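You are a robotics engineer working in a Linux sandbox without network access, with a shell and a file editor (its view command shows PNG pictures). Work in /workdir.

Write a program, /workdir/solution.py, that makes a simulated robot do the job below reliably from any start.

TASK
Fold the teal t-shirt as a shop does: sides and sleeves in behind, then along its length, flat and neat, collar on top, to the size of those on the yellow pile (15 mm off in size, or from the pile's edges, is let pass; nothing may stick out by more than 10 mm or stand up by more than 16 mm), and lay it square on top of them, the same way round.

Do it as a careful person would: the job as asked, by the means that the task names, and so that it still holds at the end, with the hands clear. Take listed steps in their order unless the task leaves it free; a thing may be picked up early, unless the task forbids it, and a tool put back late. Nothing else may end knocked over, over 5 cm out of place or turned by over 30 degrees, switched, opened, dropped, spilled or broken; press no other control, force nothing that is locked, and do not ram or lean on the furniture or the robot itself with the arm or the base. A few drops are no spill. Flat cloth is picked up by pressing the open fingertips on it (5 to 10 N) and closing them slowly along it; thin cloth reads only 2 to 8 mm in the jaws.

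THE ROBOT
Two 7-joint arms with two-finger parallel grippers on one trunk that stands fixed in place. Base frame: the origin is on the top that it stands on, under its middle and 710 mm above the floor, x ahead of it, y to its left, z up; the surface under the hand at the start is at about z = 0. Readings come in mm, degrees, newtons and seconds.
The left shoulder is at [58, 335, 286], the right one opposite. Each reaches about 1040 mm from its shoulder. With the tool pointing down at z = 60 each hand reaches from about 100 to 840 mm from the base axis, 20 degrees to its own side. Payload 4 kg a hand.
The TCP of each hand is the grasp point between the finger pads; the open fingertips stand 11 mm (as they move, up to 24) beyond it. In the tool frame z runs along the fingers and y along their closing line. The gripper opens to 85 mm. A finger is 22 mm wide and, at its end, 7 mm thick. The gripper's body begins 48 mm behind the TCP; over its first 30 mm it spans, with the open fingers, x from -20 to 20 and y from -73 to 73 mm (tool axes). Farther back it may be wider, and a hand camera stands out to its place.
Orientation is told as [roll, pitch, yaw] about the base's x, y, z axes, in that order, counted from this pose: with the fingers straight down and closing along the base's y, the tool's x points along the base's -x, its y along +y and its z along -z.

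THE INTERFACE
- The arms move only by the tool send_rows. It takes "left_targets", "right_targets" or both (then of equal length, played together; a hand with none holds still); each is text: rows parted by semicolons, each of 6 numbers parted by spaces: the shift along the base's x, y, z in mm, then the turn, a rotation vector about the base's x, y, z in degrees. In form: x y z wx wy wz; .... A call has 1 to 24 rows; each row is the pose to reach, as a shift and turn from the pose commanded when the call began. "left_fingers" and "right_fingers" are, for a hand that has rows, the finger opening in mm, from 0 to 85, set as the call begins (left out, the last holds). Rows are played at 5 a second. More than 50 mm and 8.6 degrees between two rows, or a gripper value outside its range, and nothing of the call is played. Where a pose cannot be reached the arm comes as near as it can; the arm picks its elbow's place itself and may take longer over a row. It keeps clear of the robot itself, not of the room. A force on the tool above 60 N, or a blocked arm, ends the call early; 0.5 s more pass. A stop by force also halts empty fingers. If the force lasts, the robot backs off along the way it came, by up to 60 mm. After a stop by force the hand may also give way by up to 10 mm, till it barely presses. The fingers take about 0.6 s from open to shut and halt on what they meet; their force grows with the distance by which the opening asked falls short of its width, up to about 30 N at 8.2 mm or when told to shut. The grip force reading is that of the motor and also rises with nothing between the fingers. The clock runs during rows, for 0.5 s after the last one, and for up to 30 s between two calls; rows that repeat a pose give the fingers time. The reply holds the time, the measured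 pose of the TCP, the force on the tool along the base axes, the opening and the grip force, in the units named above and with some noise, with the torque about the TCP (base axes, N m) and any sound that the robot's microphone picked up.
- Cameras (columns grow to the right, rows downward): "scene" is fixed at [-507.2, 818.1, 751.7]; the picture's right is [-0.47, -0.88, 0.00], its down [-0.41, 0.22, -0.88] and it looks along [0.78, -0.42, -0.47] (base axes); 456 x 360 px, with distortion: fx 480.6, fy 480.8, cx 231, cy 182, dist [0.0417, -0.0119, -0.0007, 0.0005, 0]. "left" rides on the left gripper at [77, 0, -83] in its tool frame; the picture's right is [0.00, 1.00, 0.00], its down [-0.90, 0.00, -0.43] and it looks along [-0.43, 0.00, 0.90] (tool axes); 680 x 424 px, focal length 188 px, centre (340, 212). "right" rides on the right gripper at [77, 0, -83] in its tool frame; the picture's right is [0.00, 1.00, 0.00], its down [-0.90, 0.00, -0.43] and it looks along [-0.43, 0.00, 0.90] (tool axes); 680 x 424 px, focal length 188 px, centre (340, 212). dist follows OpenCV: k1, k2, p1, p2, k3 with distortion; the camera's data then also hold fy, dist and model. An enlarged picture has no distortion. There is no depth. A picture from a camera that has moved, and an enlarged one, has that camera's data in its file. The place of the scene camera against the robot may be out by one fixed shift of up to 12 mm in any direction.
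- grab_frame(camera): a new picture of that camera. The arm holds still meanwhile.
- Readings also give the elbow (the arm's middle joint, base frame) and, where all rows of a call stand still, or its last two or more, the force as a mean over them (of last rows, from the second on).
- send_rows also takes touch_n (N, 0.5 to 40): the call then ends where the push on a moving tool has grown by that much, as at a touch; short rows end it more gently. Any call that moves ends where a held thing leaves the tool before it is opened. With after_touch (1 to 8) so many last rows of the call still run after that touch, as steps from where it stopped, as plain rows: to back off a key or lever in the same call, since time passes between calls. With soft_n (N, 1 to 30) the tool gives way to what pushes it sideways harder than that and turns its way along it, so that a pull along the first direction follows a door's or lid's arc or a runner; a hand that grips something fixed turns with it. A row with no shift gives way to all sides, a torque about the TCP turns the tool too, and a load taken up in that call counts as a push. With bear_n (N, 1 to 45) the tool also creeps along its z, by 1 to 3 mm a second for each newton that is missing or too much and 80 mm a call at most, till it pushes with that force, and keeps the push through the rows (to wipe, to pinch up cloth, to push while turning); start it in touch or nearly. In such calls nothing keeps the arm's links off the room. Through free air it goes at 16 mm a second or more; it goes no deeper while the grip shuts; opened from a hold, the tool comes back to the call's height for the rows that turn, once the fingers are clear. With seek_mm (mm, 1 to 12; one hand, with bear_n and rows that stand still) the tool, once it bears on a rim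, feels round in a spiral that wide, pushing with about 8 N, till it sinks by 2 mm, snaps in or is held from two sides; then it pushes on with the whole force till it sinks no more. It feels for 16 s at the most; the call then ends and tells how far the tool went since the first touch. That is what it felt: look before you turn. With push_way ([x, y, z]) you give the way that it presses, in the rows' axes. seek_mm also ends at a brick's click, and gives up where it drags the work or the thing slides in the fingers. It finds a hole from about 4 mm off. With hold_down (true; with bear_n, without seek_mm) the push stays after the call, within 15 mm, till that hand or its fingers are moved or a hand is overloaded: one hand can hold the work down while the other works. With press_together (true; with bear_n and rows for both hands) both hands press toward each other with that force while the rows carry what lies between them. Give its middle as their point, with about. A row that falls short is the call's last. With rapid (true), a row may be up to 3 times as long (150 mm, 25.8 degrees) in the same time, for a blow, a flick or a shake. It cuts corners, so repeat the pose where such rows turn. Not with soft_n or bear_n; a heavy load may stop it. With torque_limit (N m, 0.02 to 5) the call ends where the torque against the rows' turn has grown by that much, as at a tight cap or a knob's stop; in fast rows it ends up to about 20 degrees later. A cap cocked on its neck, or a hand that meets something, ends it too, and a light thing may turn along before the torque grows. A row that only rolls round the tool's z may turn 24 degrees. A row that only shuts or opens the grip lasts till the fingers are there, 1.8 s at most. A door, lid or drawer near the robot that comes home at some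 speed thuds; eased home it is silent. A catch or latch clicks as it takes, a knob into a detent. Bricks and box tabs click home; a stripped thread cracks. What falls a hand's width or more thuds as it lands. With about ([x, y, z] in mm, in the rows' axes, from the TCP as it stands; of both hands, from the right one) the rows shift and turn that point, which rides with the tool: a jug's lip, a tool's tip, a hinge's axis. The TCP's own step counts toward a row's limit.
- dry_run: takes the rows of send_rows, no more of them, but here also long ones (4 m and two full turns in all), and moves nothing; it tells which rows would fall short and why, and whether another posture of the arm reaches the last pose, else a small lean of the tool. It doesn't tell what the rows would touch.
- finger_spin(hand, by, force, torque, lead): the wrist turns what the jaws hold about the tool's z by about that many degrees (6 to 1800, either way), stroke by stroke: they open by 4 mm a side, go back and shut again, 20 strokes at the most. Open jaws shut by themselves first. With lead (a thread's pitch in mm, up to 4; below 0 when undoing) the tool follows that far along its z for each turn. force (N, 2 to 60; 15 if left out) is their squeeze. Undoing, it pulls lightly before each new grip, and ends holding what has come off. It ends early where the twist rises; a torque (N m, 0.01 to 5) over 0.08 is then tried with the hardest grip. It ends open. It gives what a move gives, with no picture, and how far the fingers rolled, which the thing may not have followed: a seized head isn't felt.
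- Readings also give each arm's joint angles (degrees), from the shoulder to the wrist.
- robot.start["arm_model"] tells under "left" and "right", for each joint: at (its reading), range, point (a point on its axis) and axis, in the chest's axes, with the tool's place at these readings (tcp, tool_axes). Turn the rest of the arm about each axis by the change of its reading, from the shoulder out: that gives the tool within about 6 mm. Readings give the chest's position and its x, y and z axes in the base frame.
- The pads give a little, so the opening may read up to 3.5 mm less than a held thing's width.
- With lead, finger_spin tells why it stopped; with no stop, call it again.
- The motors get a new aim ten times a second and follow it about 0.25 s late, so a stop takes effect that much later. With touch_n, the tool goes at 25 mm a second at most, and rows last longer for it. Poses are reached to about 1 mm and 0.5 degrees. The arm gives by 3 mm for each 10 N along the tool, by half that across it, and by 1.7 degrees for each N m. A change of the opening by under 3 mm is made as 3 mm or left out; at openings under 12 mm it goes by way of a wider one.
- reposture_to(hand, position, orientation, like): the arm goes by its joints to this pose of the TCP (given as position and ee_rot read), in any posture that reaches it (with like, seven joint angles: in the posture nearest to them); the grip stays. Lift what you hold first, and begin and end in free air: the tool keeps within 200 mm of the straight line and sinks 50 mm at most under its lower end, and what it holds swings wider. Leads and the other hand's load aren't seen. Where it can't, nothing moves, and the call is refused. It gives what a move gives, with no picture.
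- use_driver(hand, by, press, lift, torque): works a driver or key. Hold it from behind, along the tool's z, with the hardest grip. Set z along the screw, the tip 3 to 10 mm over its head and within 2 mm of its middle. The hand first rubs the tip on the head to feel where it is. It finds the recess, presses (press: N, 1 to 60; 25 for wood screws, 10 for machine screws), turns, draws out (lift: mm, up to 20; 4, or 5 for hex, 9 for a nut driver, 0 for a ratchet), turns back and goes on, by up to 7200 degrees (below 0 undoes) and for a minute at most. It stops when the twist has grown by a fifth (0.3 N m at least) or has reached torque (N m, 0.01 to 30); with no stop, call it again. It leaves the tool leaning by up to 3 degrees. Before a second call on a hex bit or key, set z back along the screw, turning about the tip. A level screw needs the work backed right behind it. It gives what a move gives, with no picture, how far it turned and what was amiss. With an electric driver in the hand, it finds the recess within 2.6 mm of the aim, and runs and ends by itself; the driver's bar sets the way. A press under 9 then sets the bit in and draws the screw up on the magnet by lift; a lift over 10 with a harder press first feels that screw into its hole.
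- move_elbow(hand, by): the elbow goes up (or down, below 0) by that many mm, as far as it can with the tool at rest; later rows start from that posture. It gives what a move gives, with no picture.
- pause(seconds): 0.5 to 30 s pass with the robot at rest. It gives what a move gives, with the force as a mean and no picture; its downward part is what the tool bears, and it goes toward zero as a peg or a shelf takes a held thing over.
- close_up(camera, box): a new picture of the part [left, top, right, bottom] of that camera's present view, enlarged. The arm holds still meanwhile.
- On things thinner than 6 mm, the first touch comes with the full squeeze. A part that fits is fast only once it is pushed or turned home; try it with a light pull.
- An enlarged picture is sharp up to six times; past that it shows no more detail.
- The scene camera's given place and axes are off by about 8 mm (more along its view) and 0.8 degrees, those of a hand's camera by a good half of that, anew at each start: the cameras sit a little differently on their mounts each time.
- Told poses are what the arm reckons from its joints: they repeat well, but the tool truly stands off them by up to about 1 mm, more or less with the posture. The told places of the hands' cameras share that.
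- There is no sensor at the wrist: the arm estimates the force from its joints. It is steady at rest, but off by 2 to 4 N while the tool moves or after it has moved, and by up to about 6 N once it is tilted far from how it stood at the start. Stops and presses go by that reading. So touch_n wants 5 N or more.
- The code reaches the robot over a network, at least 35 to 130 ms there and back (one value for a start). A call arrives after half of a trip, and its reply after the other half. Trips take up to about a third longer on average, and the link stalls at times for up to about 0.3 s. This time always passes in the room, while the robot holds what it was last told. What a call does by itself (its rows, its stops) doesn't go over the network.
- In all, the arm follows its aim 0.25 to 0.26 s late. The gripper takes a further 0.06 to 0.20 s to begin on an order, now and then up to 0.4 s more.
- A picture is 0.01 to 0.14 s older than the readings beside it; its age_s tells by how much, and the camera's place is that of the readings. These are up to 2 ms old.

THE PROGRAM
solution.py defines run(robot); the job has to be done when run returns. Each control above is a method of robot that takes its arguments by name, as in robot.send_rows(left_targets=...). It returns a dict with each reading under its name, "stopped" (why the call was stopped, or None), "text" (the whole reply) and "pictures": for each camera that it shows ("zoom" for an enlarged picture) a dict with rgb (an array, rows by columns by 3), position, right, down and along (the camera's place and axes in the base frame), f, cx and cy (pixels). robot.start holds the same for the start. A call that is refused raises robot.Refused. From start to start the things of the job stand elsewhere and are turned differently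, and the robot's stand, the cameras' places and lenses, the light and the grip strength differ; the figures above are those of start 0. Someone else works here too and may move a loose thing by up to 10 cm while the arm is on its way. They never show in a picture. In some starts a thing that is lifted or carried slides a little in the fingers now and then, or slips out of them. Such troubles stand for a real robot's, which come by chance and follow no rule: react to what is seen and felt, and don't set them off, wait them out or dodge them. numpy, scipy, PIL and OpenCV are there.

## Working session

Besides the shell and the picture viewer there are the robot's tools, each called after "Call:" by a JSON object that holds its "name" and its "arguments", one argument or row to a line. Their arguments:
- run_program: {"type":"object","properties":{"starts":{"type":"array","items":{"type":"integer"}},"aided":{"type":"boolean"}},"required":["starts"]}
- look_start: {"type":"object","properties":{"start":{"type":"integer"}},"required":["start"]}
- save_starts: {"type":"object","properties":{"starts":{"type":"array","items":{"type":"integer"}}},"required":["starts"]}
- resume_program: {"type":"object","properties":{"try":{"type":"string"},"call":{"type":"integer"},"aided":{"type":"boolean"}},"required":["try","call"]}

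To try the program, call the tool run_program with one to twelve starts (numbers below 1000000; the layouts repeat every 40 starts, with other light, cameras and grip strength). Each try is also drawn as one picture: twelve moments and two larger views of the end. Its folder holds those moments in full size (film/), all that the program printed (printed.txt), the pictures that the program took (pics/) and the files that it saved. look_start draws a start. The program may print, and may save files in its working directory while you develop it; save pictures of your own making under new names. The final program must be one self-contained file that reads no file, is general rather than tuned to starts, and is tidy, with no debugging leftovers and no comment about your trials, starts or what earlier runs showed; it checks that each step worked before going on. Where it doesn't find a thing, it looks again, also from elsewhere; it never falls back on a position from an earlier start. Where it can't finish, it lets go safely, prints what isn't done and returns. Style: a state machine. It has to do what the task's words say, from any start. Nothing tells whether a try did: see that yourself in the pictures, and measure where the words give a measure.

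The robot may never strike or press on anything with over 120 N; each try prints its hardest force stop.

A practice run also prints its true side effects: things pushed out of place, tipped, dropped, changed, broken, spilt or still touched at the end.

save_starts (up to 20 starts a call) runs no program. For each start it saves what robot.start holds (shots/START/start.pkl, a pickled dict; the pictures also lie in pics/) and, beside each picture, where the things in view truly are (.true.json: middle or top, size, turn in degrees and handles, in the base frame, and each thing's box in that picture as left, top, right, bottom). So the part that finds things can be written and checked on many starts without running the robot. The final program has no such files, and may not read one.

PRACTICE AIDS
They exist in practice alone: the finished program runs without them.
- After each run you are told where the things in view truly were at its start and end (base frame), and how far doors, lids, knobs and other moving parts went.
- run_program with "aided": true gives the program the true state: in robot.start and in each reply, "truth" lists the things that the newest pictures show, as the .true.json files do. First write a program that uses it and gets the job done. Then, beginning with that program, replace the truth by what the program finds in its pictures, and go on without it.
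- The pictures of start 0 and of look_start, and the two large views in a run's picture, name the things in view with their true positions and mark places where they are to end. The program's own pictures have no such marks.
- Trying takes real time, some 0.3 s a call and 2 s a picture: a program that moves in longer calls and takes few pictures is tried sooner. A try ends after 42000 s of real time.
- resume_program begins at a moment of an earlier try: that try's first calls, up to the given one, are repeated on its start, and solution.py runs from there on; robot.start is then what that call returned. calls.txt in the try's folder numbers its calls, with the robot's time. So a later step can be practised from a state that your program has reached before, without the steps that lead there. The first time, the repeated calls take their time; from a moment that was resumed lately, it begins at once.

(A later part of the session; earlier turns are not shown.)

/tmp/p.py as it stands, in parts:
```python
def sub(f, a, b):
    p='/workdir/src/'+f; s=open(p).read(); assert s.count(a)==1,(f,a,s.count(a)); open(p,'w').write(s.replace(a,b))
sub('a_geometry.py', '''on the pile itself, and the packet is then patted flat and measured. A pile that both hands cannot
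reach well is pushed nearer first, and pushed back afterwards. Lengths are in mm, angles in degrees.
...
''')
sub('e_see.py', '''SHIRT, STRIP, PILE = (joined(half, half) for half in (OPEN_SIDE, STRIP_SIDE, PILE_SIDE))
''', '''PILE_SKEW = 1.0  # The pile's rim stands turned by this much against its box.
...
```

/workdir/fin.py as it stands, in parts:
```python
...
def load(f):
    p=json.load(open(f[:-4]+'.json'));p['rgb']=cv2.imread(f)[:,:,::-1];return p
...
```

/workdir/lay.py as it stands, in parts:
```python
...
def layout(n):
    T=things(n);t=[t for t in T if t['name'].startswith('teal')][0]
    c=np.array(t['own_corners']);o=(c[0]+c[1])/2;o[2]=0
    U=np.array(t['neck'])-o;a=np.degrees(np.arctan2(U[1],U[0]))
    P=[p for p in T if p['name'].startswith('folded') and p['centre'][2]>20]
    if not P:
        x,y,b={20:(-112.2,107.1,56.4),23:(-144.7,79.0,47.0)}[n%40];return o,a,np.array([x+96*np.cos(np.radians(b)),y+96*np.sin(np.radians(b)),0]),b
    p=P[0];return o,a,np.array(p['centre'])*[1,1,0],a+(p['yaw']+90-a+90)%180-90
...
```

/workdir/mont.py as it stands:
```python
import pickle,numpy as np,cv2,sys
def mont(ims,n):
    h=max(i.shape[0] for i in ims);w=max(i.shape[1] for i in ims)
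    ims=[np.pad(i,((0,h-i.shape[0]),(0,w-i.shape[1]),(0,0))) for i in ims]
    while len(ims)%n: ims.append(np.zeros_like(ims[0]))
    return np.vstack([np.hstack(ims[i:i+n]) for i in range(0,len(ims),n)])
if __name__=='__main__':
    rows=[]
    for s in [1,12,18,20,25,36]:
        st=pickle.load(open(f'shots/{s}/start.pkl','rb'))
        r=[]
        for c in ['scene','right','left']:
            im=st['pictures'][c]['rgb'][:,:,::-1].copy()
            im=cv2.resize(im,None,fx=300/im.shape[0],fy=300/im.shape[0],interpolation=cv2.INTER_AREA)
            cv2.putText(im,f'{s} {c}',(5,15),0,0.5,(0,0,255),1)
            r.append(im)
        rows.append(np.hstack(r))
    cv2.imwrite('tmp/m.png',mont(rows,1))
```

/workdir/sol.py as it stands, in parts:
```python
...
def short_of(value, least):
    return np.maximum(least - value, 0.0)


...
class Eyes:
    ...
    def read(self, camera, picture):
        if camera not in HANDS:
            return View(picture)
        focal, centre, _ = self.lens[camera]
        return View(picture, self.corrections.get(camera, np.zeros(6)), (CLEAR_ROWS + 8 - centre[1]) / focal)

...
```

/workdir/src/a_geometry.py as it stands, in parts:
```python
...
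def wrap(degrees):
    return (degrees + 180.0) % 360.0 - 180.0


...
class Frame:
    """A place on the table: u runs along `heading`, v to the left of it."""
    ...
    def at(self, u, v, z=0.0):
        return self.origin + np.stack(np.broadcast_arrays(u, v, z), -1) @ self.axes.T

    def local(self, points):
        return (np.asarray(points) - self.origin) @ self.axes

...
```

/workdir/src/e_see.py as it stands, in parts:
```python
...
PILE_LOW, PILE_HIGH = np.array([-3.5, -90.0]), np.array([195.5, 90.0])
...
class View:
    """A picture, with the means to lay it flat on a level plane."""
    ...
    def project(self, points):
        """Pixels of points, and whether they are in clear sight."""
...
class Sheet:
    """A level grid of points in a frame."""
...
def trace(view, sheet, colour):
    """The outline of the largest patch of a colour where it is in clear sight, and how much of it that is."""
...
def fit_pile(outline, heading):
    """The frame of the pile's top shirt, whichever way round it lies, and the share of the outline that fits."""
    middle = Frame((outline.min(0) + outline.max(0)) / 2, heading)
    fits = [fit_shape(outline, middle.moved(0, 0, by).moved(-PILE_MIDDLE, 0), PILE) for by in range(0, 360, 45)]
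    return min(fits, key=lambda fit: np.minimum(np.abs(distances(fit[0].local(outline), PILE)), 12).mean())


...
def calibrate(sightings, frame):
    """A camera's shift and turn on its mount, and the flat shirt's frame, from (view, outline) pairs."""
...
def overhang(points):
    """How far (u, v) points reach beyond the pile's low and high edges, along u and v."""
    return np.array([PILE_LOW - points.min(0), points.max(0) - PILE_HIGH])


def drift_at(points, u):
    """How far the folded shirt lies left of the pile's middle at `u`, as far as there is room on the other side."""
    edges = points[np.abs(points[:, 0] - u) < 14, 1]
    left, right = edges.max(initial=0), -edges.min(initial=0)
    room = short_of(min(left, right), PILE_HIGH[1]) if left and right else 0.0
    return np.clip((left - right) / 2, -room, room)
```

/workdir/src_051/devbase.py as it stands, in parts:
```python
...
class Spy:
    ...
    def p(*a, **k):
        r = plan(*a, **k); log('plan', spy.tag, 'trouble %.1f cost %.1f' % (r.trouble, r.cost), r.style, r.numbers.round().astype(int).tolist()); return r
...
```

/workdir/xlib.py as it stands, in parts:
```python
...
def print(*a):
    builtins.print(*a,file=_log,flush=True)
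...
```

Call:
{"name": "resume_program", "arguments": {
  "try": "052_start3475",
  "call": 92,
  "aided": true
}}

```text
start 3475: the program ran to its end; ended at 314 s after 44 calls; force stops 0; side effects: none; picture: runs/058_start3475/film.png
truly, at the start (base frame, mm): teal t-shirt middle [352.0, 197.0, 2.0], its own corners (two of the hem, then the upper outer ends) [[136.0, 332.0, 2.0], [159.0, 31.0, 3.0], [470.0, -25.0, 3.0], [435.0, 434.0, 3.0]], the middle of its top edge [531.0, 211.0, 2.0], 100% lying open; folded yellow t-shirt middle [227.0, 554.0, 30.0], turned -118.0 degrees; folded yellow t-shirt middle [218.0, 562.0, 10.0], turned -121.0 degrees; yellow shampoo bar box middle [330.0, -143.0, 15.0], turned -93.0 degrees; green curl butter jar middle [240.0, -150.0, 21.0], turned -97.0 degrees; purple scalp oil box middle [410.0, -210.0, 17.0], turned -88.0 degrees
truly, at the end (base frame, mm): teal t-shirt middle [220.0, 553.0, 52.0], its own corners (two of the hem, then the upper outer ends) [[326.0, 542.0, 54.0], [286.0, 487.0, 49.0], [280.0, 563.0, 49.0], [223.0, 491.0, 54.0]], the middle of its top edge [308.0, 513.0, 48.0], 27% lying open; folded yellow t-shirt middle [227.0, 554.0, 30.0], turned -118.0 degrees; folded yellow t-shirt middle [218.0, 562.0, 10.0], turned -121.0 degrees
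JOB /workdir/tmp/queue/3475_e.py
square_up [  2.5 -14. ] Not done: the folded shirt is 16 mm off the pile's outline.
pat_flat [  2.5 -14. ] Not done: the folded shirt is 16 mm off the pile's outline.
check_packet [  2.5 -14. ] Not done: the folded shirt is 16 mm off the pile's outline.
return_pile [ 3. -0.] The teal shirt lies folded on the yellow pile, within 4 mm of its outline.
None [ 3. -0.] The teal shirt lies folded on the yellow pile, within 4 mm of its outline.
end seen 0.77 crease,right,collar,left [0, 3, 4, 1] [(-75, 84), (-88, 89), (-93, 91)] top 69.0 pile [([227.0, 554.0, 30.0], -118.0), ([218.0, 562.0, 10.0], -121.0)]
```

```bash
cd /workdir; cat > /tmp/p2.py <<'EOF'
exec(open('/tmp/p.py').read().split("sub('a_geometry")[0])
sub('e_see.py', 'room = short_of(min(left, right), PILE_HIGH[1]) if', 'room = short_of(min(left, right), PILE_HIGH[1] + 3) if')
EOF
python /tmp/p2.py; ./build.sh g_job.py; cp solution.py sol.py; ./build.sh g_job.py devbase.py dev8.py; time ./mall.sh 1 24; python msum.py 1 24; grep -E "STATE|Traceback|Error" tmp/o1.txt tmp/o24.txt | cut -d: -f2 | tr '\n' ' '; tail -2 tmp/o1.txt tmp/o24.txt | cut -c1-200
./build.sh g_job.py; cmp solution.py sol.py; awk 'length>120' solution.py; python -m pyflakes solution.py 2>&1 | head; rm -rf src_059; cp -r src src_059; cp solution.py tmp/solution_059.py; grep -n "LAYING_TURN\|packet_overhang" solution.py; df -h /workdir | tail -1
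```

```text
1 | 0.0 0.0 2.0 | 0.0 | 2.2 .. 2.2  ["Not done: the folded shirt is 19 mm off the pile's outline."] cpu 50 t 171 22 
24 | 0.8 0.7 62.5 | 0.7 | 60.3 52.0 49.3 52.0 .. 5.3 slide ["Not done: the folded shirt is 20 mm off the pile's outline."] cpu 147 t 187 23 
STATE find_shirt STATE measure_shirt STATE find_pile STATE fold_first_side STATE check_shirt STATE fold_second_side STATE check_shirt STATE measure_pile STATE fold_onto_pile STATE pat_flat STATE check_packet STATE return_pile STATE find_shirt STATE measure_shirt STATE find_pile STATE fold_first_side STATE check_shirt STATE fold_second_side STATE check_shirt STATE measure_pile STATE fold_onto_pile STATE slide_pile STATE measure_pile STATE fold_onto_pile STATE pat_flat STATE check_packet STATE return_pile STATE check_pile 
python3.13: No module named pyflakes
/dev/vda        252G  6.2G   75G   8% /
real	2m28.922s
user	3m8.547s
sys	0m4.057s
tail: option used in invalid context -- 2
```

Call:
{"name": "run_program", "arguments": {
  "starts": [3480,3481,3482,3483,3484,3485,3486,3487,3488,3489,3490,3491]
}}

```text
start 3480: the program ran to its end; ended at 235 s after 89 calls; force stops 0; side effects: none; picture: runs/059_start3480/film.png
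truly, at the start (base frame, mm): teal t-shirt middle [417.0, 241.0, 2.0], its own corners (two of the hem, then the upper outer ends) [[188.0, 353.0, 2.0], [242.0, 56.0, 3.0], [557.0, 32.0, 3.0], [475.0, 485.0, 3.0]], the middle of its top edge [594.0, 273.0, 2.0], 100% lying open; yellow shampoo bar box middle [330.0, -93.0, 15.0], turned -93.0 degrees; green curl butter jar middle [240.0, -100.0, 21.0], turned -97.0 degrees; purple scalp oil box middle [410.0, -160.0, 17.0], turned -88.0 degrees; silver edge balm tin middle [310.0, -185.0, 14.0], turned -81.0 degrees; pink hair mask jar middle [220.0, -185.0, 21.0], turned -86.0 degrees; folded yellow t-shirt middle [234.0, 628.0, 30.0], turned -100.0 degrees; brown carton left top flap middle [395.0, -340.0, 10.0], turned to 0.0 degrees (shut 90.0, open 0.0); brown carton left wall middle [310.0, -340.0, 10.0], turned to 2.0 degrees (shut 90.0, open 0.0); brown carton left bottom flap middle [225.0, -340.0, 10.0], turned to 0.0 degrees (shut 90.0, open 0.0)
truly, at the end (base frame, mm): teal t-shirt middle [224.0, 629.0, 52.0], its own corners (two of the hem, then the upper outer ends) [[321.0, 622.0, 55.0], [310.0, 590.0, 53.0], [286.0, 632.0, 53.0], [254.0, 588.0, 61.0]], the middle of its top edge [318.0, 616.0, 57.0], 29% lying open; folded yellow t-shirt middle [234.0, 628.0, 30.0], turned -100.0 degrees; folded yellow t-shirt middle [227.0, 633.0, 10.0], turned -102.0 degrees
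truly, parts that move: brown carton left top flap turns from 90 (shut) to 0 (open) degrees: 0 at the start, 0 to 0 on the way, 0 at the end; brown carton left wall turns from 90 (shut) to 0 (open) degrees: 2 at the start, 2 to 2 on the way, 2 at the end; brown carton left bottom flap turns from 90 (shut) to 0 (open) degrees: 0 at the start, 0 to 0 on the way, 0 at the end
Not done: the folded shirt sticks out by 10 mm.

start 3481: the program ran to its end; ended at 250 s after 95 calls; force stops 0; side effects: none; picture: runs/059_start3481/film.png
truly, at the start (base frame, mm): teal t-shirt middle [319.0, -3.0, 2.0], its own corners (two of the hem, then the upper outer ends) [[118.0, 153.0, 2.0], [109.0, -148.0, 3.0], [413.0, -236.0, 3.0], [427.0, 224.0, 3.0]], the middle of its top edge [499.0, -9.0, 2.0], 100% lying open; folded yellow t-shirt middle [266.0, 372.0, 30.0], turned -114.0 degrees; yellow shampoo bar box middle [330.0, -343.0, 15.0], turned -93.0 degrees; folded yellow t-shirt middle [258.0, 378.0, 10.0], turned -116.0 degrees; purple scalp oil box middle [410.0, -410.0, 17.0], turned -88.0 degrees; green curl butter jar middle [240.0, -350.0, 21.0], turned -97.0 degrees; silver edge balm tin middle [310.0, -435.0, 14.0], turned -81.0 degrees
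truly, at the end (base frame, mm): teal t-shirt middle [265.0, 372.0, 51.0], its own corners (two of the hem, then the upper outer ends) [[359.0, 357.0, 51.0], [336.0, 303.0, 50.0], [323.0, 384.0, 51.0], [278.0, 319.0, 54.0]], the middle of its top edge [357.0, 339.0, 53.0], 29% lying open; folded yellow t-shirt middle [266.0, 372.0, 30.0], turned -114.0 degrees; folded yellow t-shirt middle [258.0, 378.0, 10.0], turned -116.0 degrees
The teal shirt lies folded on the yellow pile, within 10 mm of its outline.

start 3482: the program ran to its end; ended at 234 s after 90 calls; force stops 0; side effects: none; picture: runs/059_start3482/film.png
truly, at the start (base frame, mm): teal t-shirt middle [380.0, 240.0, 2.0], its own corners (two of the hem, then the upper outer ends) [[165.0, 376.0, 2.0], [186.0, 76.0, 3.0], [497.0, 17.0, 3.0], [465.0, 477.0, 3.0]], the middle of its top edge [560.0, 253.0, 2.0], 100% lying open; yellow shampoo bar box middle [330.0, -143.0, 15.0], turned -93.0 degrees; green curl butter jar middle [240.0, -150.0, 21.0], turned -97.0 degrees; purple scalp oil box middle [410.0, -210.0, 17.0], turned -88.0 degrees; folded yellow t-shirt middle [192.0, 534.0, 30.0], turned -88.0 degrees; window handle middle [799.0, 306.0, 367.0], turned to 0.0 degrees (shut 0.0, open 90.0); silver edge balm tin middle [310.0, -235.0, 14.0], turned -81.0 degrees; folded yellow t-shirt middle [186.0, 539.0, 10.0], turned -91.0 degrees; pink hair mask jar middle [220.0, -235.0, 21.0], turned -86.0 degrees
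truly, at the end (base frame, mm): teal t-shirt middle [184.0, 533.0, 52.0], its own corners (two of the hem, then the upper outer ends) [[285.0, 569.0, 51.0], [275.0, 518.0, 50.0], [239.0, 543.0, 56.0], [214.0, 493.0, 55.0]], the middle of its top edge [278.0, 548.0, 56.0], 28% lying open; folded yellow t-shirt middle [192.0, 534.0, 30.0], turned -88.0 degrees; folded yellow t-shirt middle [186.0, 539.0, 10.0], turned -91.0 degrees; window handle middle [799.0, 306.0, 367.0], turned to 0.0 degrees (shut 0.0, open 90.0)
truly, parts that move: window handle turns from 0 (shut) to 90 (open) degrees: 0 at the start, 0 to 0 on the way, 0 at the end
The teal shirt lies folded on the yellow pile, within 6 mm of its outline.

start 3483: the program ran to its end; ended at 259 s after 96 calls; force stops 0; side effects: none; picture: runs/059_start3483/film.png
truly, at the start (base frame, mm): teal t-shirt middle [380.0, 290.0, 2.0], its own corners (two of the hem, then the upper outer ends) [[165.0, 426.0, 2.0], [186.0, 126.0, 3.0], [497.0, 67.0, 3.0], [465.0, 527.0, 3.0]], the middle of its top edge [560.0, 303.0, 2.0], 100% lying open; folded yellow t-shirt middle [232.0, 642.0, 30.0], turned -88.0 degrees; folded yellow t-shirt middle [227.0, 646.0, 10.0], turned -90.0 degrees; yellow shampoo bar box middle [330.0, -93.0, 15.0], turned -93.0 degrees; green curl butter jar middle [240.0, -100.0, 21.0], turned -97.0 degrees; purple scalp oil box middle [410.0, -160.0, 17.0], turned -88.0 degrees; silver edge balm tin middle [310.0, -185.0, 14.0], turned -81.0 degrees; window handle middle [799.0, 356.0, 367.0], turned to 0.0 degrees (shut 0.0, open 90.0); pink hair mask jar middle [220.0, -185.0, 21.0], turned -86.0 degrees
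truly, at the end (base frame, mm): teal t-shirt middle [226.0, 641.0, 52.0], its own corners (two of the hem, then the upper outer ends) [[321.0, 677.0, 55.0], [321.0, 619.0, 50.0], [285.0, 669.0, 51.0], [264.0, 602.0, 56.0]], the middle of its top edge [318.0, 648.0, 53.0], 27% lying open; folded yellow t-shirt middle [232.0, 642.0, 30.0], turned -87.0 degrees; folded yellow t-shirt middle [227.0, 646.0, 10.0], turned -90.0 degrees; window handle middle [799.0, 356.0, 367.0], turned to 0.0 degrees (shut 0.0, open 90.0)
truly, parts that move: window handle turns from 0 (shut) to 90 (open) degrees: 0 at the start, 0 to 0 on the way, 0 at the end
The teal shirt lies folded on the yellow pile, within 4 mm of its outline.

start 3484: the program ran to its end; ended at 247 s after 91 calls; force stops 0; side effects: none; picture: runs/059_start3484/film.png
truly, at the start (base frame, mm): teal t-shirt middle [380.0, 262.0, 2.0], its own corners (two of the hem, then the upper outer ends) [[167.0, 401.0, 2.0], [184.0, 100.0, 3.0], [494.0, 38.0, 3.0], [467.0, 498.0, 3.0]], the middle of its top edge [560.0, 272.0, 2.0], 100% lying open; yellow shampoo bar box middle [330.0, -93.0, 15.0], turned -93.0 degrees; green curl butter jar middle [240.0, -100.0, 21.0], turned -97.0 degrees; purple scalp oil box middle [410.0, -160.0, 17.0], turned -88.0 degrees; silver edge balm tin middle [310.0, -185.0, 14.0], turned -81.0 degrees; pink hair mask jar middle [220.0, -185.0, 21.0], turned -86.0 degrees; folded yellow t-shirt middle [226.0, 637.0, 30.0], turned -106.0 degrees; folded yellow t-shirt middle [218.0, 643.0, 10.0], turned -109.0 degrees
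truly, at the end (base frame, mm): teal t-shirt middle [212.0, 639.0, 51.0], its own corners (two of the hem, then the upper outer ends) [[312.0, 640.0, 53.0], [281.0, 577.0, 49.0], [274.0, 660.0, 51.0], [234.0, 587.0, 55.0]], the middle of its top edge [310.0, 625.0, 51.0], 29% lying open; folded yellow t-shirt middle [226.0, 637.0, 30.0], turned -106.0 degrees; folded yellow t-shirt middle [218.0, 643.0, 10.0], turned -109.0 degrees
truly, parts that move: brown carton left wall turns from 90 (shut) to 0 (open) degrees: 2 at the start, 2 to 2 on the way, 2 at the end
The teal shirt lies folded on the yellow pile, within 6 mm of its outline.

start 3485: the program ran to its end; ended at 285 s after 129 calls; force stops 0; side effects: none; picture: runs/059_start3485/film.png
truly, at the start (base frame, mm): teal t-shirt middle [391.0, 97.0, 2.0], its own corners (two of the hem, then the upper outer ends) [[164.0, 212.0, 2.0], [213.0, -85.0, 3.0], [528.0, -114.0, 3.0], [453.0, 340.0, 3.0]], the middle of its top edge [569.0, 126.0, 2.0], 100% lying open; folded yellow t-shirt middle [237.0, 488.0, 30.0], turned -103.0 degrees; folded yellow t-shirt middle [230.0, 493.0, 10.0], turned -105.0 degrees; yellow shampoo bar box middle [330.0, -243.0, 15.0], turned -93.0 degrees; green curl butter jar middle [240.0, -250.0, 21.0], turned -97.0 degrees; purple scalp oil box middle [410.0, -310.0, 17.0], turned -88.0 degrees
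truly, at the end (base frame, mm): teal t-shirt middle [229.0, 492.0, 52.0], its own corners (two of the hem, then the upper outer ends) [[326.0, 497.0, 49.0], [312.0, 474.0, 56.0], [274.0, 542.0, 50.0], [255.0, 437.0, 54.0]], the middle of its top edge [325.0, 472.0, 55.0], 26% lying open; folded yellow t-shirt middle [237.0, 488.0, 30.0], turned -103.0 degrees; folded yellow t-shirt middle [230.0, 493.0, 10.0], turned -105.0 degrees
truly, parts that move: window handle turns from 0 (shut) to 90 (open) degrees: 0 at the start, 0 to 0 on the way, 0 at the end
The teal shirt lies folded on the yellow pile, within 11 mm of its outline.

start 3486: the program ran to its end; ended at 331 s after 108 calls; force stops 0; side effects: none; picture: runs/059_start3486/film.png
truly, at the start (base frame, mm): teal t-shirt middle [373.0, 279.0, 2.0], its own corners (two of the hem, then the upper outer ends) [[155.0, 410.0, 2.0], [183.0, 111.0, 2.0], [495.0, 59.0, 3.0], [452.0, 518.0, 3.0]], the middle of its top edge [552.0, 296.0, 2.0], 100% lying open; yellow shampoo bar box middle [280.0, -43.0, 15.0], turned -93.0 degrees; purple scalp oil box middle [360.0, -110.0, 17.0], turned -88.0 degrees; green curl butter jar middle [190.0, -50.0, 21.0], turned -97.0 degrees; silver edge balm tin middle [260.0, -135.0, 14.0], turned -81.0 degrees; window handle middle [749.0, 406.0, 367.0], turned to 0.0 degrees (shut 0.0, open 90.0); pink hair mask jar middle [170.0, -135.0, 21.0], turned -86.0 degrees; folded yellow t-shirt middle [179.0, 667.0, 30.0], turned -69.0 degrees; folded yellow t-shirt middle [171.0, 673.0, 10.0], turned -72.0 degrees; brown carton left top flap middle [345.0, -290.0, 10.0], turned to 0.0 degrees (shut 90.0, open 0.0)
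truly, at the end (base frame, mm): teal t-shirt middle [168.0, 658.0, 52.0], its own corners (two of the hem, then the upper outer ends) [[247.0, 717.0, 55.0], [254.0, 677.0, 50.0], [195.0, 714.0, 51.0], [215.0, 623.0, 60.0]], the middle of its top edge [253.0, 702.0, 56.0], 27% lying open; folded yellow t-shirt middle [179.0, 660.0, 30.0], turned -65.0 degrees; folded yellow t-shirt middle [175.0, 659.0, 10.0], turned -70.0 degrees; window handle middle [749.0, 406.0, 367.0], turned to 0.0 degrees (shut 0.0, open 90.0)
truly, parts that move: window handle turns from 0 (shut) to 90 (open) degrees: 0 at the start, 0 to 0 on the way, 0 at the end; brown carton left top flap turns from 90 (shut) to 0 (open) degrees: 0 at the start, 0 to 0 on the way, 0 at the end; brown carton left bottom flap turns from 90 (shut) to 0 (open) degrees: 0 at the start, 0 to 0 on the way, 0 at the end
The teal shirt lies folded on the yellow pile, within 6 mm of its outline.

start 3487: the program ran to its end; ended at 387 s after 141 calls; force stops 0; side effects: none; picture: runs/059_start3487/film.png
truly, at the start (base frame, mm): teal t-shirt middle [380.0, 340.0, 2.0], its own corners (two of the hem, then the upper outer ends) [[165.0, 476.0, 2.0], [186.0, 176.0, 3.0], [497.0, 117.0, 3.0], [465.0, 577.0, 3.0]], the middle of its top edge [560.0, 353.0, 2.0], 100% lying open; yellow shampoo bar box middle [330.0, -43.0, 15.0], turned -93.0 degrees; green curl butter jar middle [240.0, -50.0, 21.0], turned -97.0 degrees; purple scalp oil box middle [410.0, -110.0, 17.0], turned -88.0 degrees; silver edge balm tin middle [310.0, -135.0, 14.0], turned -81.0 degrees; pink hair mask jar middle [220.0, -135.0, 21.0], turned -86.0 degrees; folded yellow t-shirt middle [266.0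, 667.0, 30.0], turned -88.0 degrees; folded yellow t-shirt middle [260.0, 671.0, 10.0], turned -90.0 degrees; brown carton left top flap middle [395.0, -290.0, 10.0], turned to 0.0 degrees (shut 90.0, open 0.0); brown carton left wall middle [310.0, -290.0, 10.0], turned to 2.0 degrees (shut 90.0, open 0.0); brown carton left bottom flap middle [225.0, -290.0, 10.0], turned to 0.0 degrees (shut 90.0, open 0.0); brown carton front top flap middle [399.0, -320.0, 4.0], turned to 0.0 degrees (shut 90.0, open 0.0)
truly, at the end (base frame, mm): teal t-shirt middle [253.0, 674.0, 52.0], its own corners (two of the hem, then the upper outer ends) [[343.0, 695.0, 55.0], [338.0, 683.0, 59.0], [303.0, 720.0, 50.0], [285.0, 621.0, 54.0]], the middle of its top edge [346.0, 689.0, 60.0], 26% lying open; folded yellow t-shirt middle [265.0, 673.0, 30.0], turned -84.0 degrees; folded yellow t-shirt middle [258.0, 668.0, 10.0], turned -87.0 degrees; window handle middle [799.0, 406.0, 367.0], turned to 0.0 degrees (shut 0.0, open 90.0); yellow shampoo bar box middle [330.0, -43.0, 15.0], turned -93.0 degrees
truly, parts that move: brown carton left top flap turns from 90 (shut) to 0 (open) degrees: 0 at the start, 0 to 0 on the way, 0 at the end; brown carton left wall turns from 90 (shut) to 0 (open) degrees: 2 at the start, 2 to 2 on the way, 2 at the end; brown carton left bottom flap turns from 90 (shut) to 0 (open) degrees: 0 at the start, 0 to 0 on the way, 0 at the end; brown carton front top flap turns from 90 (shut) to 0 (open) degrees: 0 at the start, 0 to 0 on the way, 0 at the end; window handle turns from 0 (shut) to 90 (open) degrees: 0 at the start, 0 to 0 on the way, 0 at the end
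The teal shirt lies folded on the yellow pile, within 7 mm of its outline.

start 3488: the program ran to its end; ended at 267 s after 105 calls; force stops 0; side effects: none; picture: runs/059_start3488/film.png
truly, at the start (base frame, mm): teal t-shirt middle [330.0, -10.0, 2.0], its own corners (two of the hem, then the upper outer ends) [[115.0, 126.0, 2.0], [136.0, -174.0, 3.0], [447.0, -233.0, 3.0], [415.0, 227.0, 3.0]], the middle of its top edge [510.0, 3.0, 2.0], 100% lying open; folded yellow t-shirt middle [262.0, 332.0, 30.0], turned -77.0 degrees; folded yellow t-shirt middle [255.0, 339.0, 10.0], turned -79.0 degrees; yellow shampoo bar box middle [280.0, -393.0, 15.0], turned -93.0 degrees; purple scalp oil box middle [360.0, -460.0, 17.0], turned -88.0 degrees; green curl butter jar middle [190.0, -400.0, 21.0], turned -97.0 degrees
truly, at the end (base frame, mm): teal t-shirt middle [252.0, 330.0, 52.0], its own corners (two of the hem, then the upper outer ends) [[341.0, 379.0, 55.0], [346.0, 335.0, 51.0], [293.0, 375.0, 49.0], [292.0, 285.0, 54.0]], the middle of its top edge [340.0, 354.0, 50.0], 27% lying open; folded yellow t-shirt middle [262.0, 332.0, 30.0], turned -77.0 degrees; folded yellow t-shirt middle [255.0, 339.0, 10.0], turned -79.0 degrees; window sash middle [822.0, -93.0, 680.0], turned to 0.0 degrees (shut 0.0, open 80.0)
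truly, parts that move: window handle turns from 0 (shut) to 90 (open) degrees: 0 at the start, 0 to 0 on the way, 0 at the end; window sash turns from 0 (shut) to 80 (open) degrees: 0 at the start, 0 to 0 on the way, 0 at the end
square_up: stopped in row 1 (right hand): the held thing left the tool; the commanded pose is now the measured one
The teal shirt lies folded on the yellow pile, within 4 mm of its outline.

start 3489: the program ran to its end; ended at 228 s after 93 calls; force stops 0; side effects: none; picture: runs/059_start3489/film.png
truly, at the start (base frame, mm): teal t-shirt middle [326.0, 94.0, 2.0], its own corners (two of the hem, then the upper outer ends) [[98.0, 208.0, 2.0], [149.0, -89.0, 2.0], [464.0, -116.0, 3.0], [387.0, 338.0, 3.0]], the middle of its top edge [503.0, 124.0, 2.0], 100% lying open; folded yellow t-shirt middle [261.0, 485.0, 30.0], turned -100.0 degrees; folded yellow t-shirt middle [254.0, 491.0, 10.0], turned -103.0 degrees; yellow shampoo bar box middle [280.0, -243.0, 15.0], turned -93.0 degrees; green curl butter jar middle [190.0, -250.0, 21.0], turned -97.0 degrees; purple scalp oil box middle [360.0, -310.0, 17.0], turned -88.0 degrees
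truly, at the end (base frame, mm): teal t-shirt middle [252.0, 482.0, 52.0], its own corners (two of the hem, then the upper outer ends) [[351.0, 501.0, 52.0], [339.0, 444.0, 49.0], [316.0, 510.0, 52.0], [268.0, 422.0, 62.0]], the middle of its top edge [347.0, 472.0, 54.0], 26% lying open; folded yellow t-shirt middle [261.0, 485.0, 30.0], turned -100.0 degrees; folded yellow t-shirt middle [254.0, 491.0, 10.0], turned -103.0 degrees
truly, parts that move: window handle turns from 0 (shut) to 90 (open) degrees: 0 at the start, 0 to 0 on the way, 0 at the end
The teal shirt lies folded on the yellow pile, within 7 mm of its outline.

start 3490: the program ran to its end; ended at 243 s after 93 calls; force stops 0; side effects: none; picture: runs/059_start3490/film.png
truly, at the start (base frame, mm): teal t-shirt middle [384.0, -20.0, 2.0], its own corners (two of the hem, then the upper outer ends) [[180.0, 132.0, 2.0], [178.0, -169.0, 3.0], [484.0, -251.0, 3.0], [486.0, 210.0, 3.0]], the middle of its top edge [564.0, -21.0, 2.0], 100% lying open; folded yellow t-shirt middle [273.0, 399.0, 30.0], turned -85.0 degrees; yellow shampoo bar box middle [330.0, -343.0, 15.0], turned -93.0 degrees; folded yellow t-shirt middle [267.0, 405.0, 10.0], turned -88.0 degrees; purple scalp oil box middle [410.0, -410.0, 17.0], turned -88.0 degrees; green curl butter jar middle [240.0, -350.0, 21.0], turned -97.0 degrees; silver edge balm tin middle [310.0, -435.0, 14.0], turned -81.0 degrees
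truly, at the end (base frame, mm): teal t-shirt middle [261.0, 396.0, 52.0], its own corners (two of the hem, then the upper outer ends) [[356.0, 430.0, 55.0], [343.0, 394.0, 58.0], [314.0, 435.0, 50.0], [295.0, 347.0, 56.0]], the middle of its top edge [355.0, 407.0, 57.0], 27% lying open; folded yellow t-shirt middle [273.0, 399.0, 30.0], turned -85.0 degrees; folded yellow t-shirt middle [267.0, 405.0, 10.0], turned -88.0 degrees
truly, parts that move: window handle turns from 0 (shut) to 90 (open) degrees: 0 at the start, 0 to 0 on the way, 0 at the end
The teal shirt lies folded on the yellow pile, within 5 mm of its outline.

start 3491: the program ran to its end; ended at 242 s after 97 calls; force stops 0; side effects: none; picture: runs/059_start3491/film.png
truly, at the start (base frame, mm): teal t-shirt middle [319.0, -58.0, 2.0], its own corners (two of the hem, then the upper outer ends) [[112.0, 90.0, 2.0], [116.0, -211.0, 2.0], [422.0, -287.0, 3.0], [417.0, 173.0, 3.0]], the middle of its top edge [499.0, -56.0, 2.0], 100% lying open; folded yellow t-shirt middle [361.0, 340.0, 30.0], turned -78.0 degrees; folded yellow t-shirt middle [354.0, 347.0, 10.0], turned -80.0 degrees; window handle middle [749.0, 56.0, 367.0], turned to 0.0 degrees (shut 0.0, open 90.0); yellow shampoo bar box middle [280.0, -393.0, 15.0], turned -93.0 degrees; purple scalp oil box middle [360.0, -460.0, 17.0], turned -88.0 degrees
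truly, at the end (base frame, mm): teal t-shirt middle [352.0, 336.0, 52.0], its own corners (two of the hem, then the upper outer ends) [[440.0, 382.0, 55.0], [450.0, 338.0, 51.0], [405.0, 347.0, 51.0], [387.0, 292.0, 54.0]], the middle of its top edge [441.0, 362.0, 51.0], 27% lying open; folded yellow t-shirt middle [361.0, 340.0, 30.0], turned -78.0 degrees; folded yellow t-shirt middle [354.0, 347.0, 10.0], turned -80.0 degrees; window handle middle [749.0, 56.0, 367.0], turned to 0.0 degrees (shut 0.0, open 90.0)
truly, parts that move: window handle turns from 0 (shut) to 90 (open) degrees: 0 at the start, 0 to 0 on the way, 0 at the end
The teal shirt lies folded on the yellow pile, within 2 mm of its outline.
```

```bash
cd /workdir; sed -i 's/^ENDS={/ENDS={3486:(179,660,-65),3487:(265,673,-84),3483:(232,642,-87),/' fin.py; python fin.py '059*' | head -12 | cut -c1-120
```

```text
3480 views 2 crease +4 collar +1 right +6 left +2 | dlen +4 dwid +8 drift [ 3. -2.] widths [163. 175. 184. 188. 179.] | 
3481 views 2 crease -4 collar +10 right +3 left -1 | dlen +5 dwid +2 drift [ 2. -2.] widths [160. 165. 174. 180. 182.] |
3482 views 2 crease +3 collar -1 right -2 left -4 | dlen +1 dwid -6 drift [-0. -1.] widths [163. 167. 171. 174. 173.] | 
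3483 views 2 crease -0 collar +1 right +4 left -1 | dlen +1 dwid +3 drift [ 1. -3.] widths [156. 166. 175. 183. 181.] | 
3484 views 2 crease +6 collar -1 right +4 left +3 | dlen +5 dwid +7 drift [3. 1.] widths [157. 170. 181. 184. 178.] | il
3485 views 2 crease -0 collar +6 right -11 left -1 | dlen +5 dwid -12 drift [2. 5.] widths [157. 158. 163. 166. 166.] | 
3486 views 2 crease +8 collar -3 right +0 left -2 | dlen +5 dwid -2 drift [ 5. -1.] widths [155. 162. 172. 176. 176.] | 
3487 views 2 crease +6 collar -0 right -5 left -5 | dlen +5 dwid -10 drift [ 3. -0.] widths [151. 158. 167. 168. 166.] |
3488 views 2 crease +1 collar -2 right -1 left -1 | dlen -1 dwid -2 drift [3. 0.] widths [152. 161. 171. 175. 175.] | il
3489 views 2 crease +5 collar +2 right +3 left -3 | dlen +7 dwid +0 drift [-2. -3.] widths [155. 161. 174. 179. 179.] | 
3490 views 2 crease +9 collar -5 right +4 left -5 | dlen +3 dwid -1 drift [-1. -4.] widths [156. 166. 175. 179. 177.] | 
3491 views 2 crease +3 collar +0 right -1 left +0 | dlen +3 dwid -1 drift [1. 0.] widths [155. 161. 171. 178. 178.] | il
```

View /workdir/tmp/m.png

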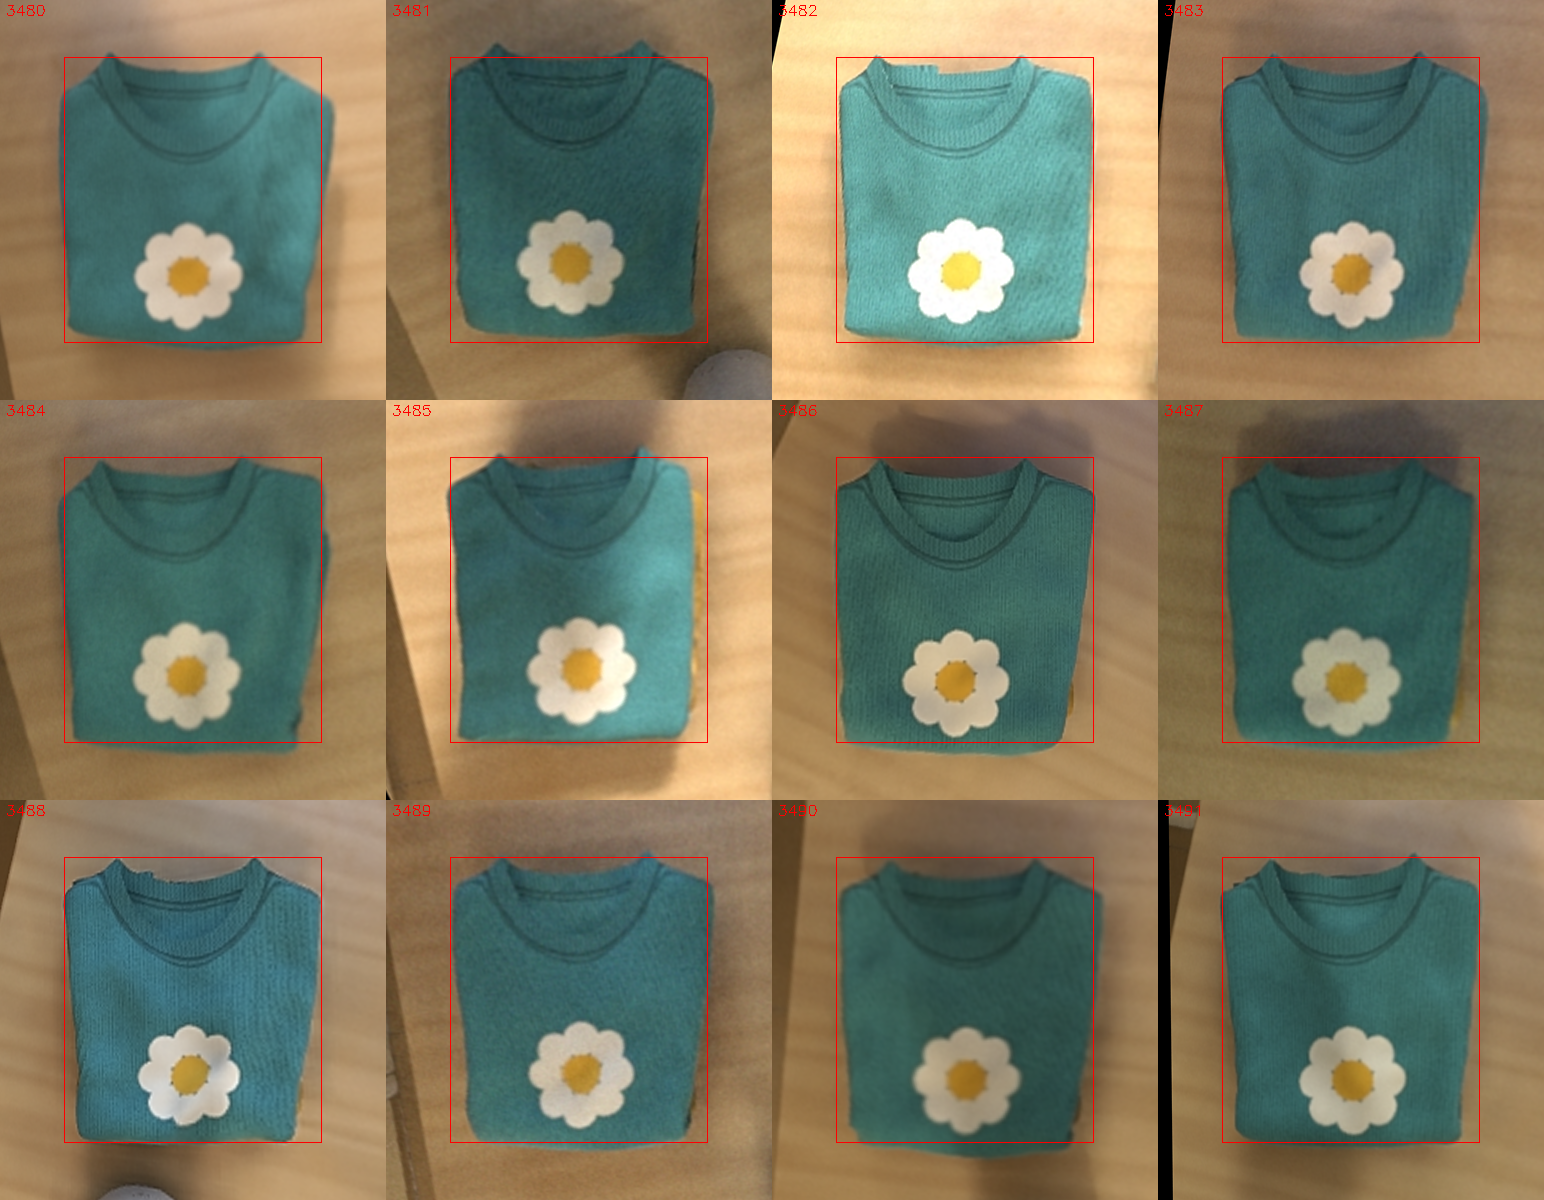

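```bash
cd /workdir; tail -24 runs/059_start3488/calls.txt | tr '\n' ';'; echo; ls runs/059_start3488/pics runs/059_start3480/pics | grep png | tr '\n' ' '; echo
cat > own.py <<'EOF'
# the program's own view of the packet, redone offline, for every look at the packet
import sys,glob,os,numpy as np,cv2,sol as S,lay
from fin import load
sl=(S.CLEAR_ROWS+8-212)/188;ims=[]
for d in sys.argv[1:]:
    d='runs/'+d;n=int(d.split('start')[-1]);o,a,pc,b=lay.layout(n);shirt=S.Frame(o,a);true=S.Frame(pc,b)
    fs=sorted(f for f in glob.glob(d+'/pics/*.png') if not os.path.basename(f).startswith('000'))
    num=[int(os.path.basename(f)[:3]) for f in fs]
    pair={k for i in range(len(fs)-1) if num[i+1]==num[i]+1 and 'left' in fs[i] and 'right' in fs[i+1] for k in (i,i+1)}
    first=min(pair);corr={}
    for hand in S.HANDS:
        sight=[]
        for f in fs[:first]:
            if hand not in f: continue
            v=S.View(load(f),clear_slope=sl);out,seen=S.trace(v,S.Sheet(shirt,(-130,-370),(530,370),3,1.5),S.TEAL)
            if len(out)>200 and seen>0.8: sight.append((v,out))
        if len(sight)>=2: corr[hand],fr=S.calibrate(sight[:2],shirt)
    for i,f in enumerate(fs):
        hand='left' if 'left' in f else 'right'
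        if i in pair: continue
        v=S.View(load(f),corr.get(hand,np.zeros(6)),sl)
        if i<max(pair):
            out,seen=S.trace(v,S.Sheet(true,(-260,-260),(260,260),S.PILE_RIM,1.5),S.YELLOW)
            if len(out)<100 or seen<.9: continue
            pile,share=S.fit_pile(out,true.heading);print(n,os.path.basename(f),'pile',true.local(pile.at(S.PILE_MIDDLE,0)).round(1),round(S.wrap(pile.heading-b),1),hand in corr)
        else:
            out,seen=S.trace(v,S.Sheet(pile,(-150,-250),(350,250),S.PACKET_TOP,1),S.TEAL);P=pile.local(out)[:,:2]
            print(n,os.path.basename(f),'packet',S.overhang(P).round().tolist(),np.round([S.drift_at(P,u) for u in S.PACKET_ENDS]),'seen %.2f'%seen,hand in corr,'eye',true.local(v.eye).round())
            sh=S.Sheet(pile,(-44,-135),(236,135),54,0.7);px,_=v.project(sh.points)
            im=cv2.remap(np.ascontiguousarray(load(f)['rgb'][:,:,::-1]),px.astype('f4'),None,cv2.INTER_CUBIC)[::-1,::-1].copy()
            cv2.rectangle(im,(int(45/.7),int(40.5/.7)),(int(225/.7),int(239.5/.7)),(0,0,255),1);cv2.putText(im,'%d %s'%(n,os.path.basename(f)),(5,15),0,.5,(0,0,255),1);ims.append(im)
from mont import mont
cv2.imwrite('tmp/m.png',mont(ims,min(len(ims),5)))
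EOF
python own.py 059_start3480 059_start3488 059_start3485
```

```text
82 222.5 s send_rows;83 223.8 s send_rows;84 225.1 s send_rows;85 226.4 s send_rows;86 227.3 s send_rows;87 228.5 s send_rows;88 229.8 s send_rows;89 230.9 s send_rows;90 233.1 s reposture_to;91 239.5 s reposture_to;92 239.7 s grab_frame;93 245.4 s reposture_to;94 249.4 s reposture_to;95 251.0 s send_rows;96 252.6 s send_rows;97 254.4 s send_rows;98 255.5 s send_rows;99 256.5 s send_rows;100 258.3 s send_rows;101 259.1 s send_rows;102 260.0 s send_rows;103 263.5 s reposture_to;104 266.4 s reposture_to;105 266.5 s grab_frame;
000_left.png 000_right.png 000_scene.png 003_left.png 006_left.png 009_left.png 015_left.png 016_right.png 032_left.png 038_left.png 039_right.png 054_left.png 056_left.png 061_left.png 062_right.png 070_left.png 071_right.png 109_left.png 000_left.png 000_right.png 000_scene.png 003_left.png 007_left.png 009_left.png 015_left.png 016_right.png 031_left.png 039_left.png 040_right.png 056_left.png 058_left.png 063_left.png 064_right.png 072_left.png 073_right.png 113_left.png 128_left.png 
3480 003_left.png pile [0.6 4.5 0. ] -0.0 True
3480 006_left.png pile [-0.8  7.1  0. ] 0.5 True
3480 009_left.png pile [-1.2  0.8  0. ] 0.4 True
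3480 056_left.png pile [-1.   2.6  0. ] 0.3 True
3480 109_left.png packet [[4.0, 10.0], [2.0, -1.0]] [ 0. -5.] seen 1.00 True eye [-13.  15. 337.]
3488 003_left.png pile [-4.  -0.4  0. ] 0.2 True
3488 007_left.png pile [-3.8 -0.1  0. ] 0.5 True
3488 009_left.png pile [-2.1  1.2  0. ] 0.8 True
3488 058_left.png pile [-1.8  1.8  0. ] 0.6 True
3488 113_left.png packet [[-1.0, 6.0], [2.0, -6.0]] [ 3. -6.] seen 1.00 True eye [ 16. -13. 375.]
3488 128_left.png packet [[-1.0, 1.0], [-1.0, -3.0]] [ 2. -2.] seen 1.00 True eye [  0.  14. 367.]
3485 009_right.png pile [-0.6  0.7  0. ] 0.9 True
3485 057_right.png pile [-1.1  0.4  0. ] 1.2 True
3485 112_right.png packet [[-0.0, -13.0], [8.0, 1.0]] [2. 8.] seen 1.00 True eye [ 56. -63. 392.]
3485 153_right.png packet [[-1.0, -10.0], [6.0, -1.0]] [4. 5.] seen 1.00 True eye [ 67. -87. 378.]
```

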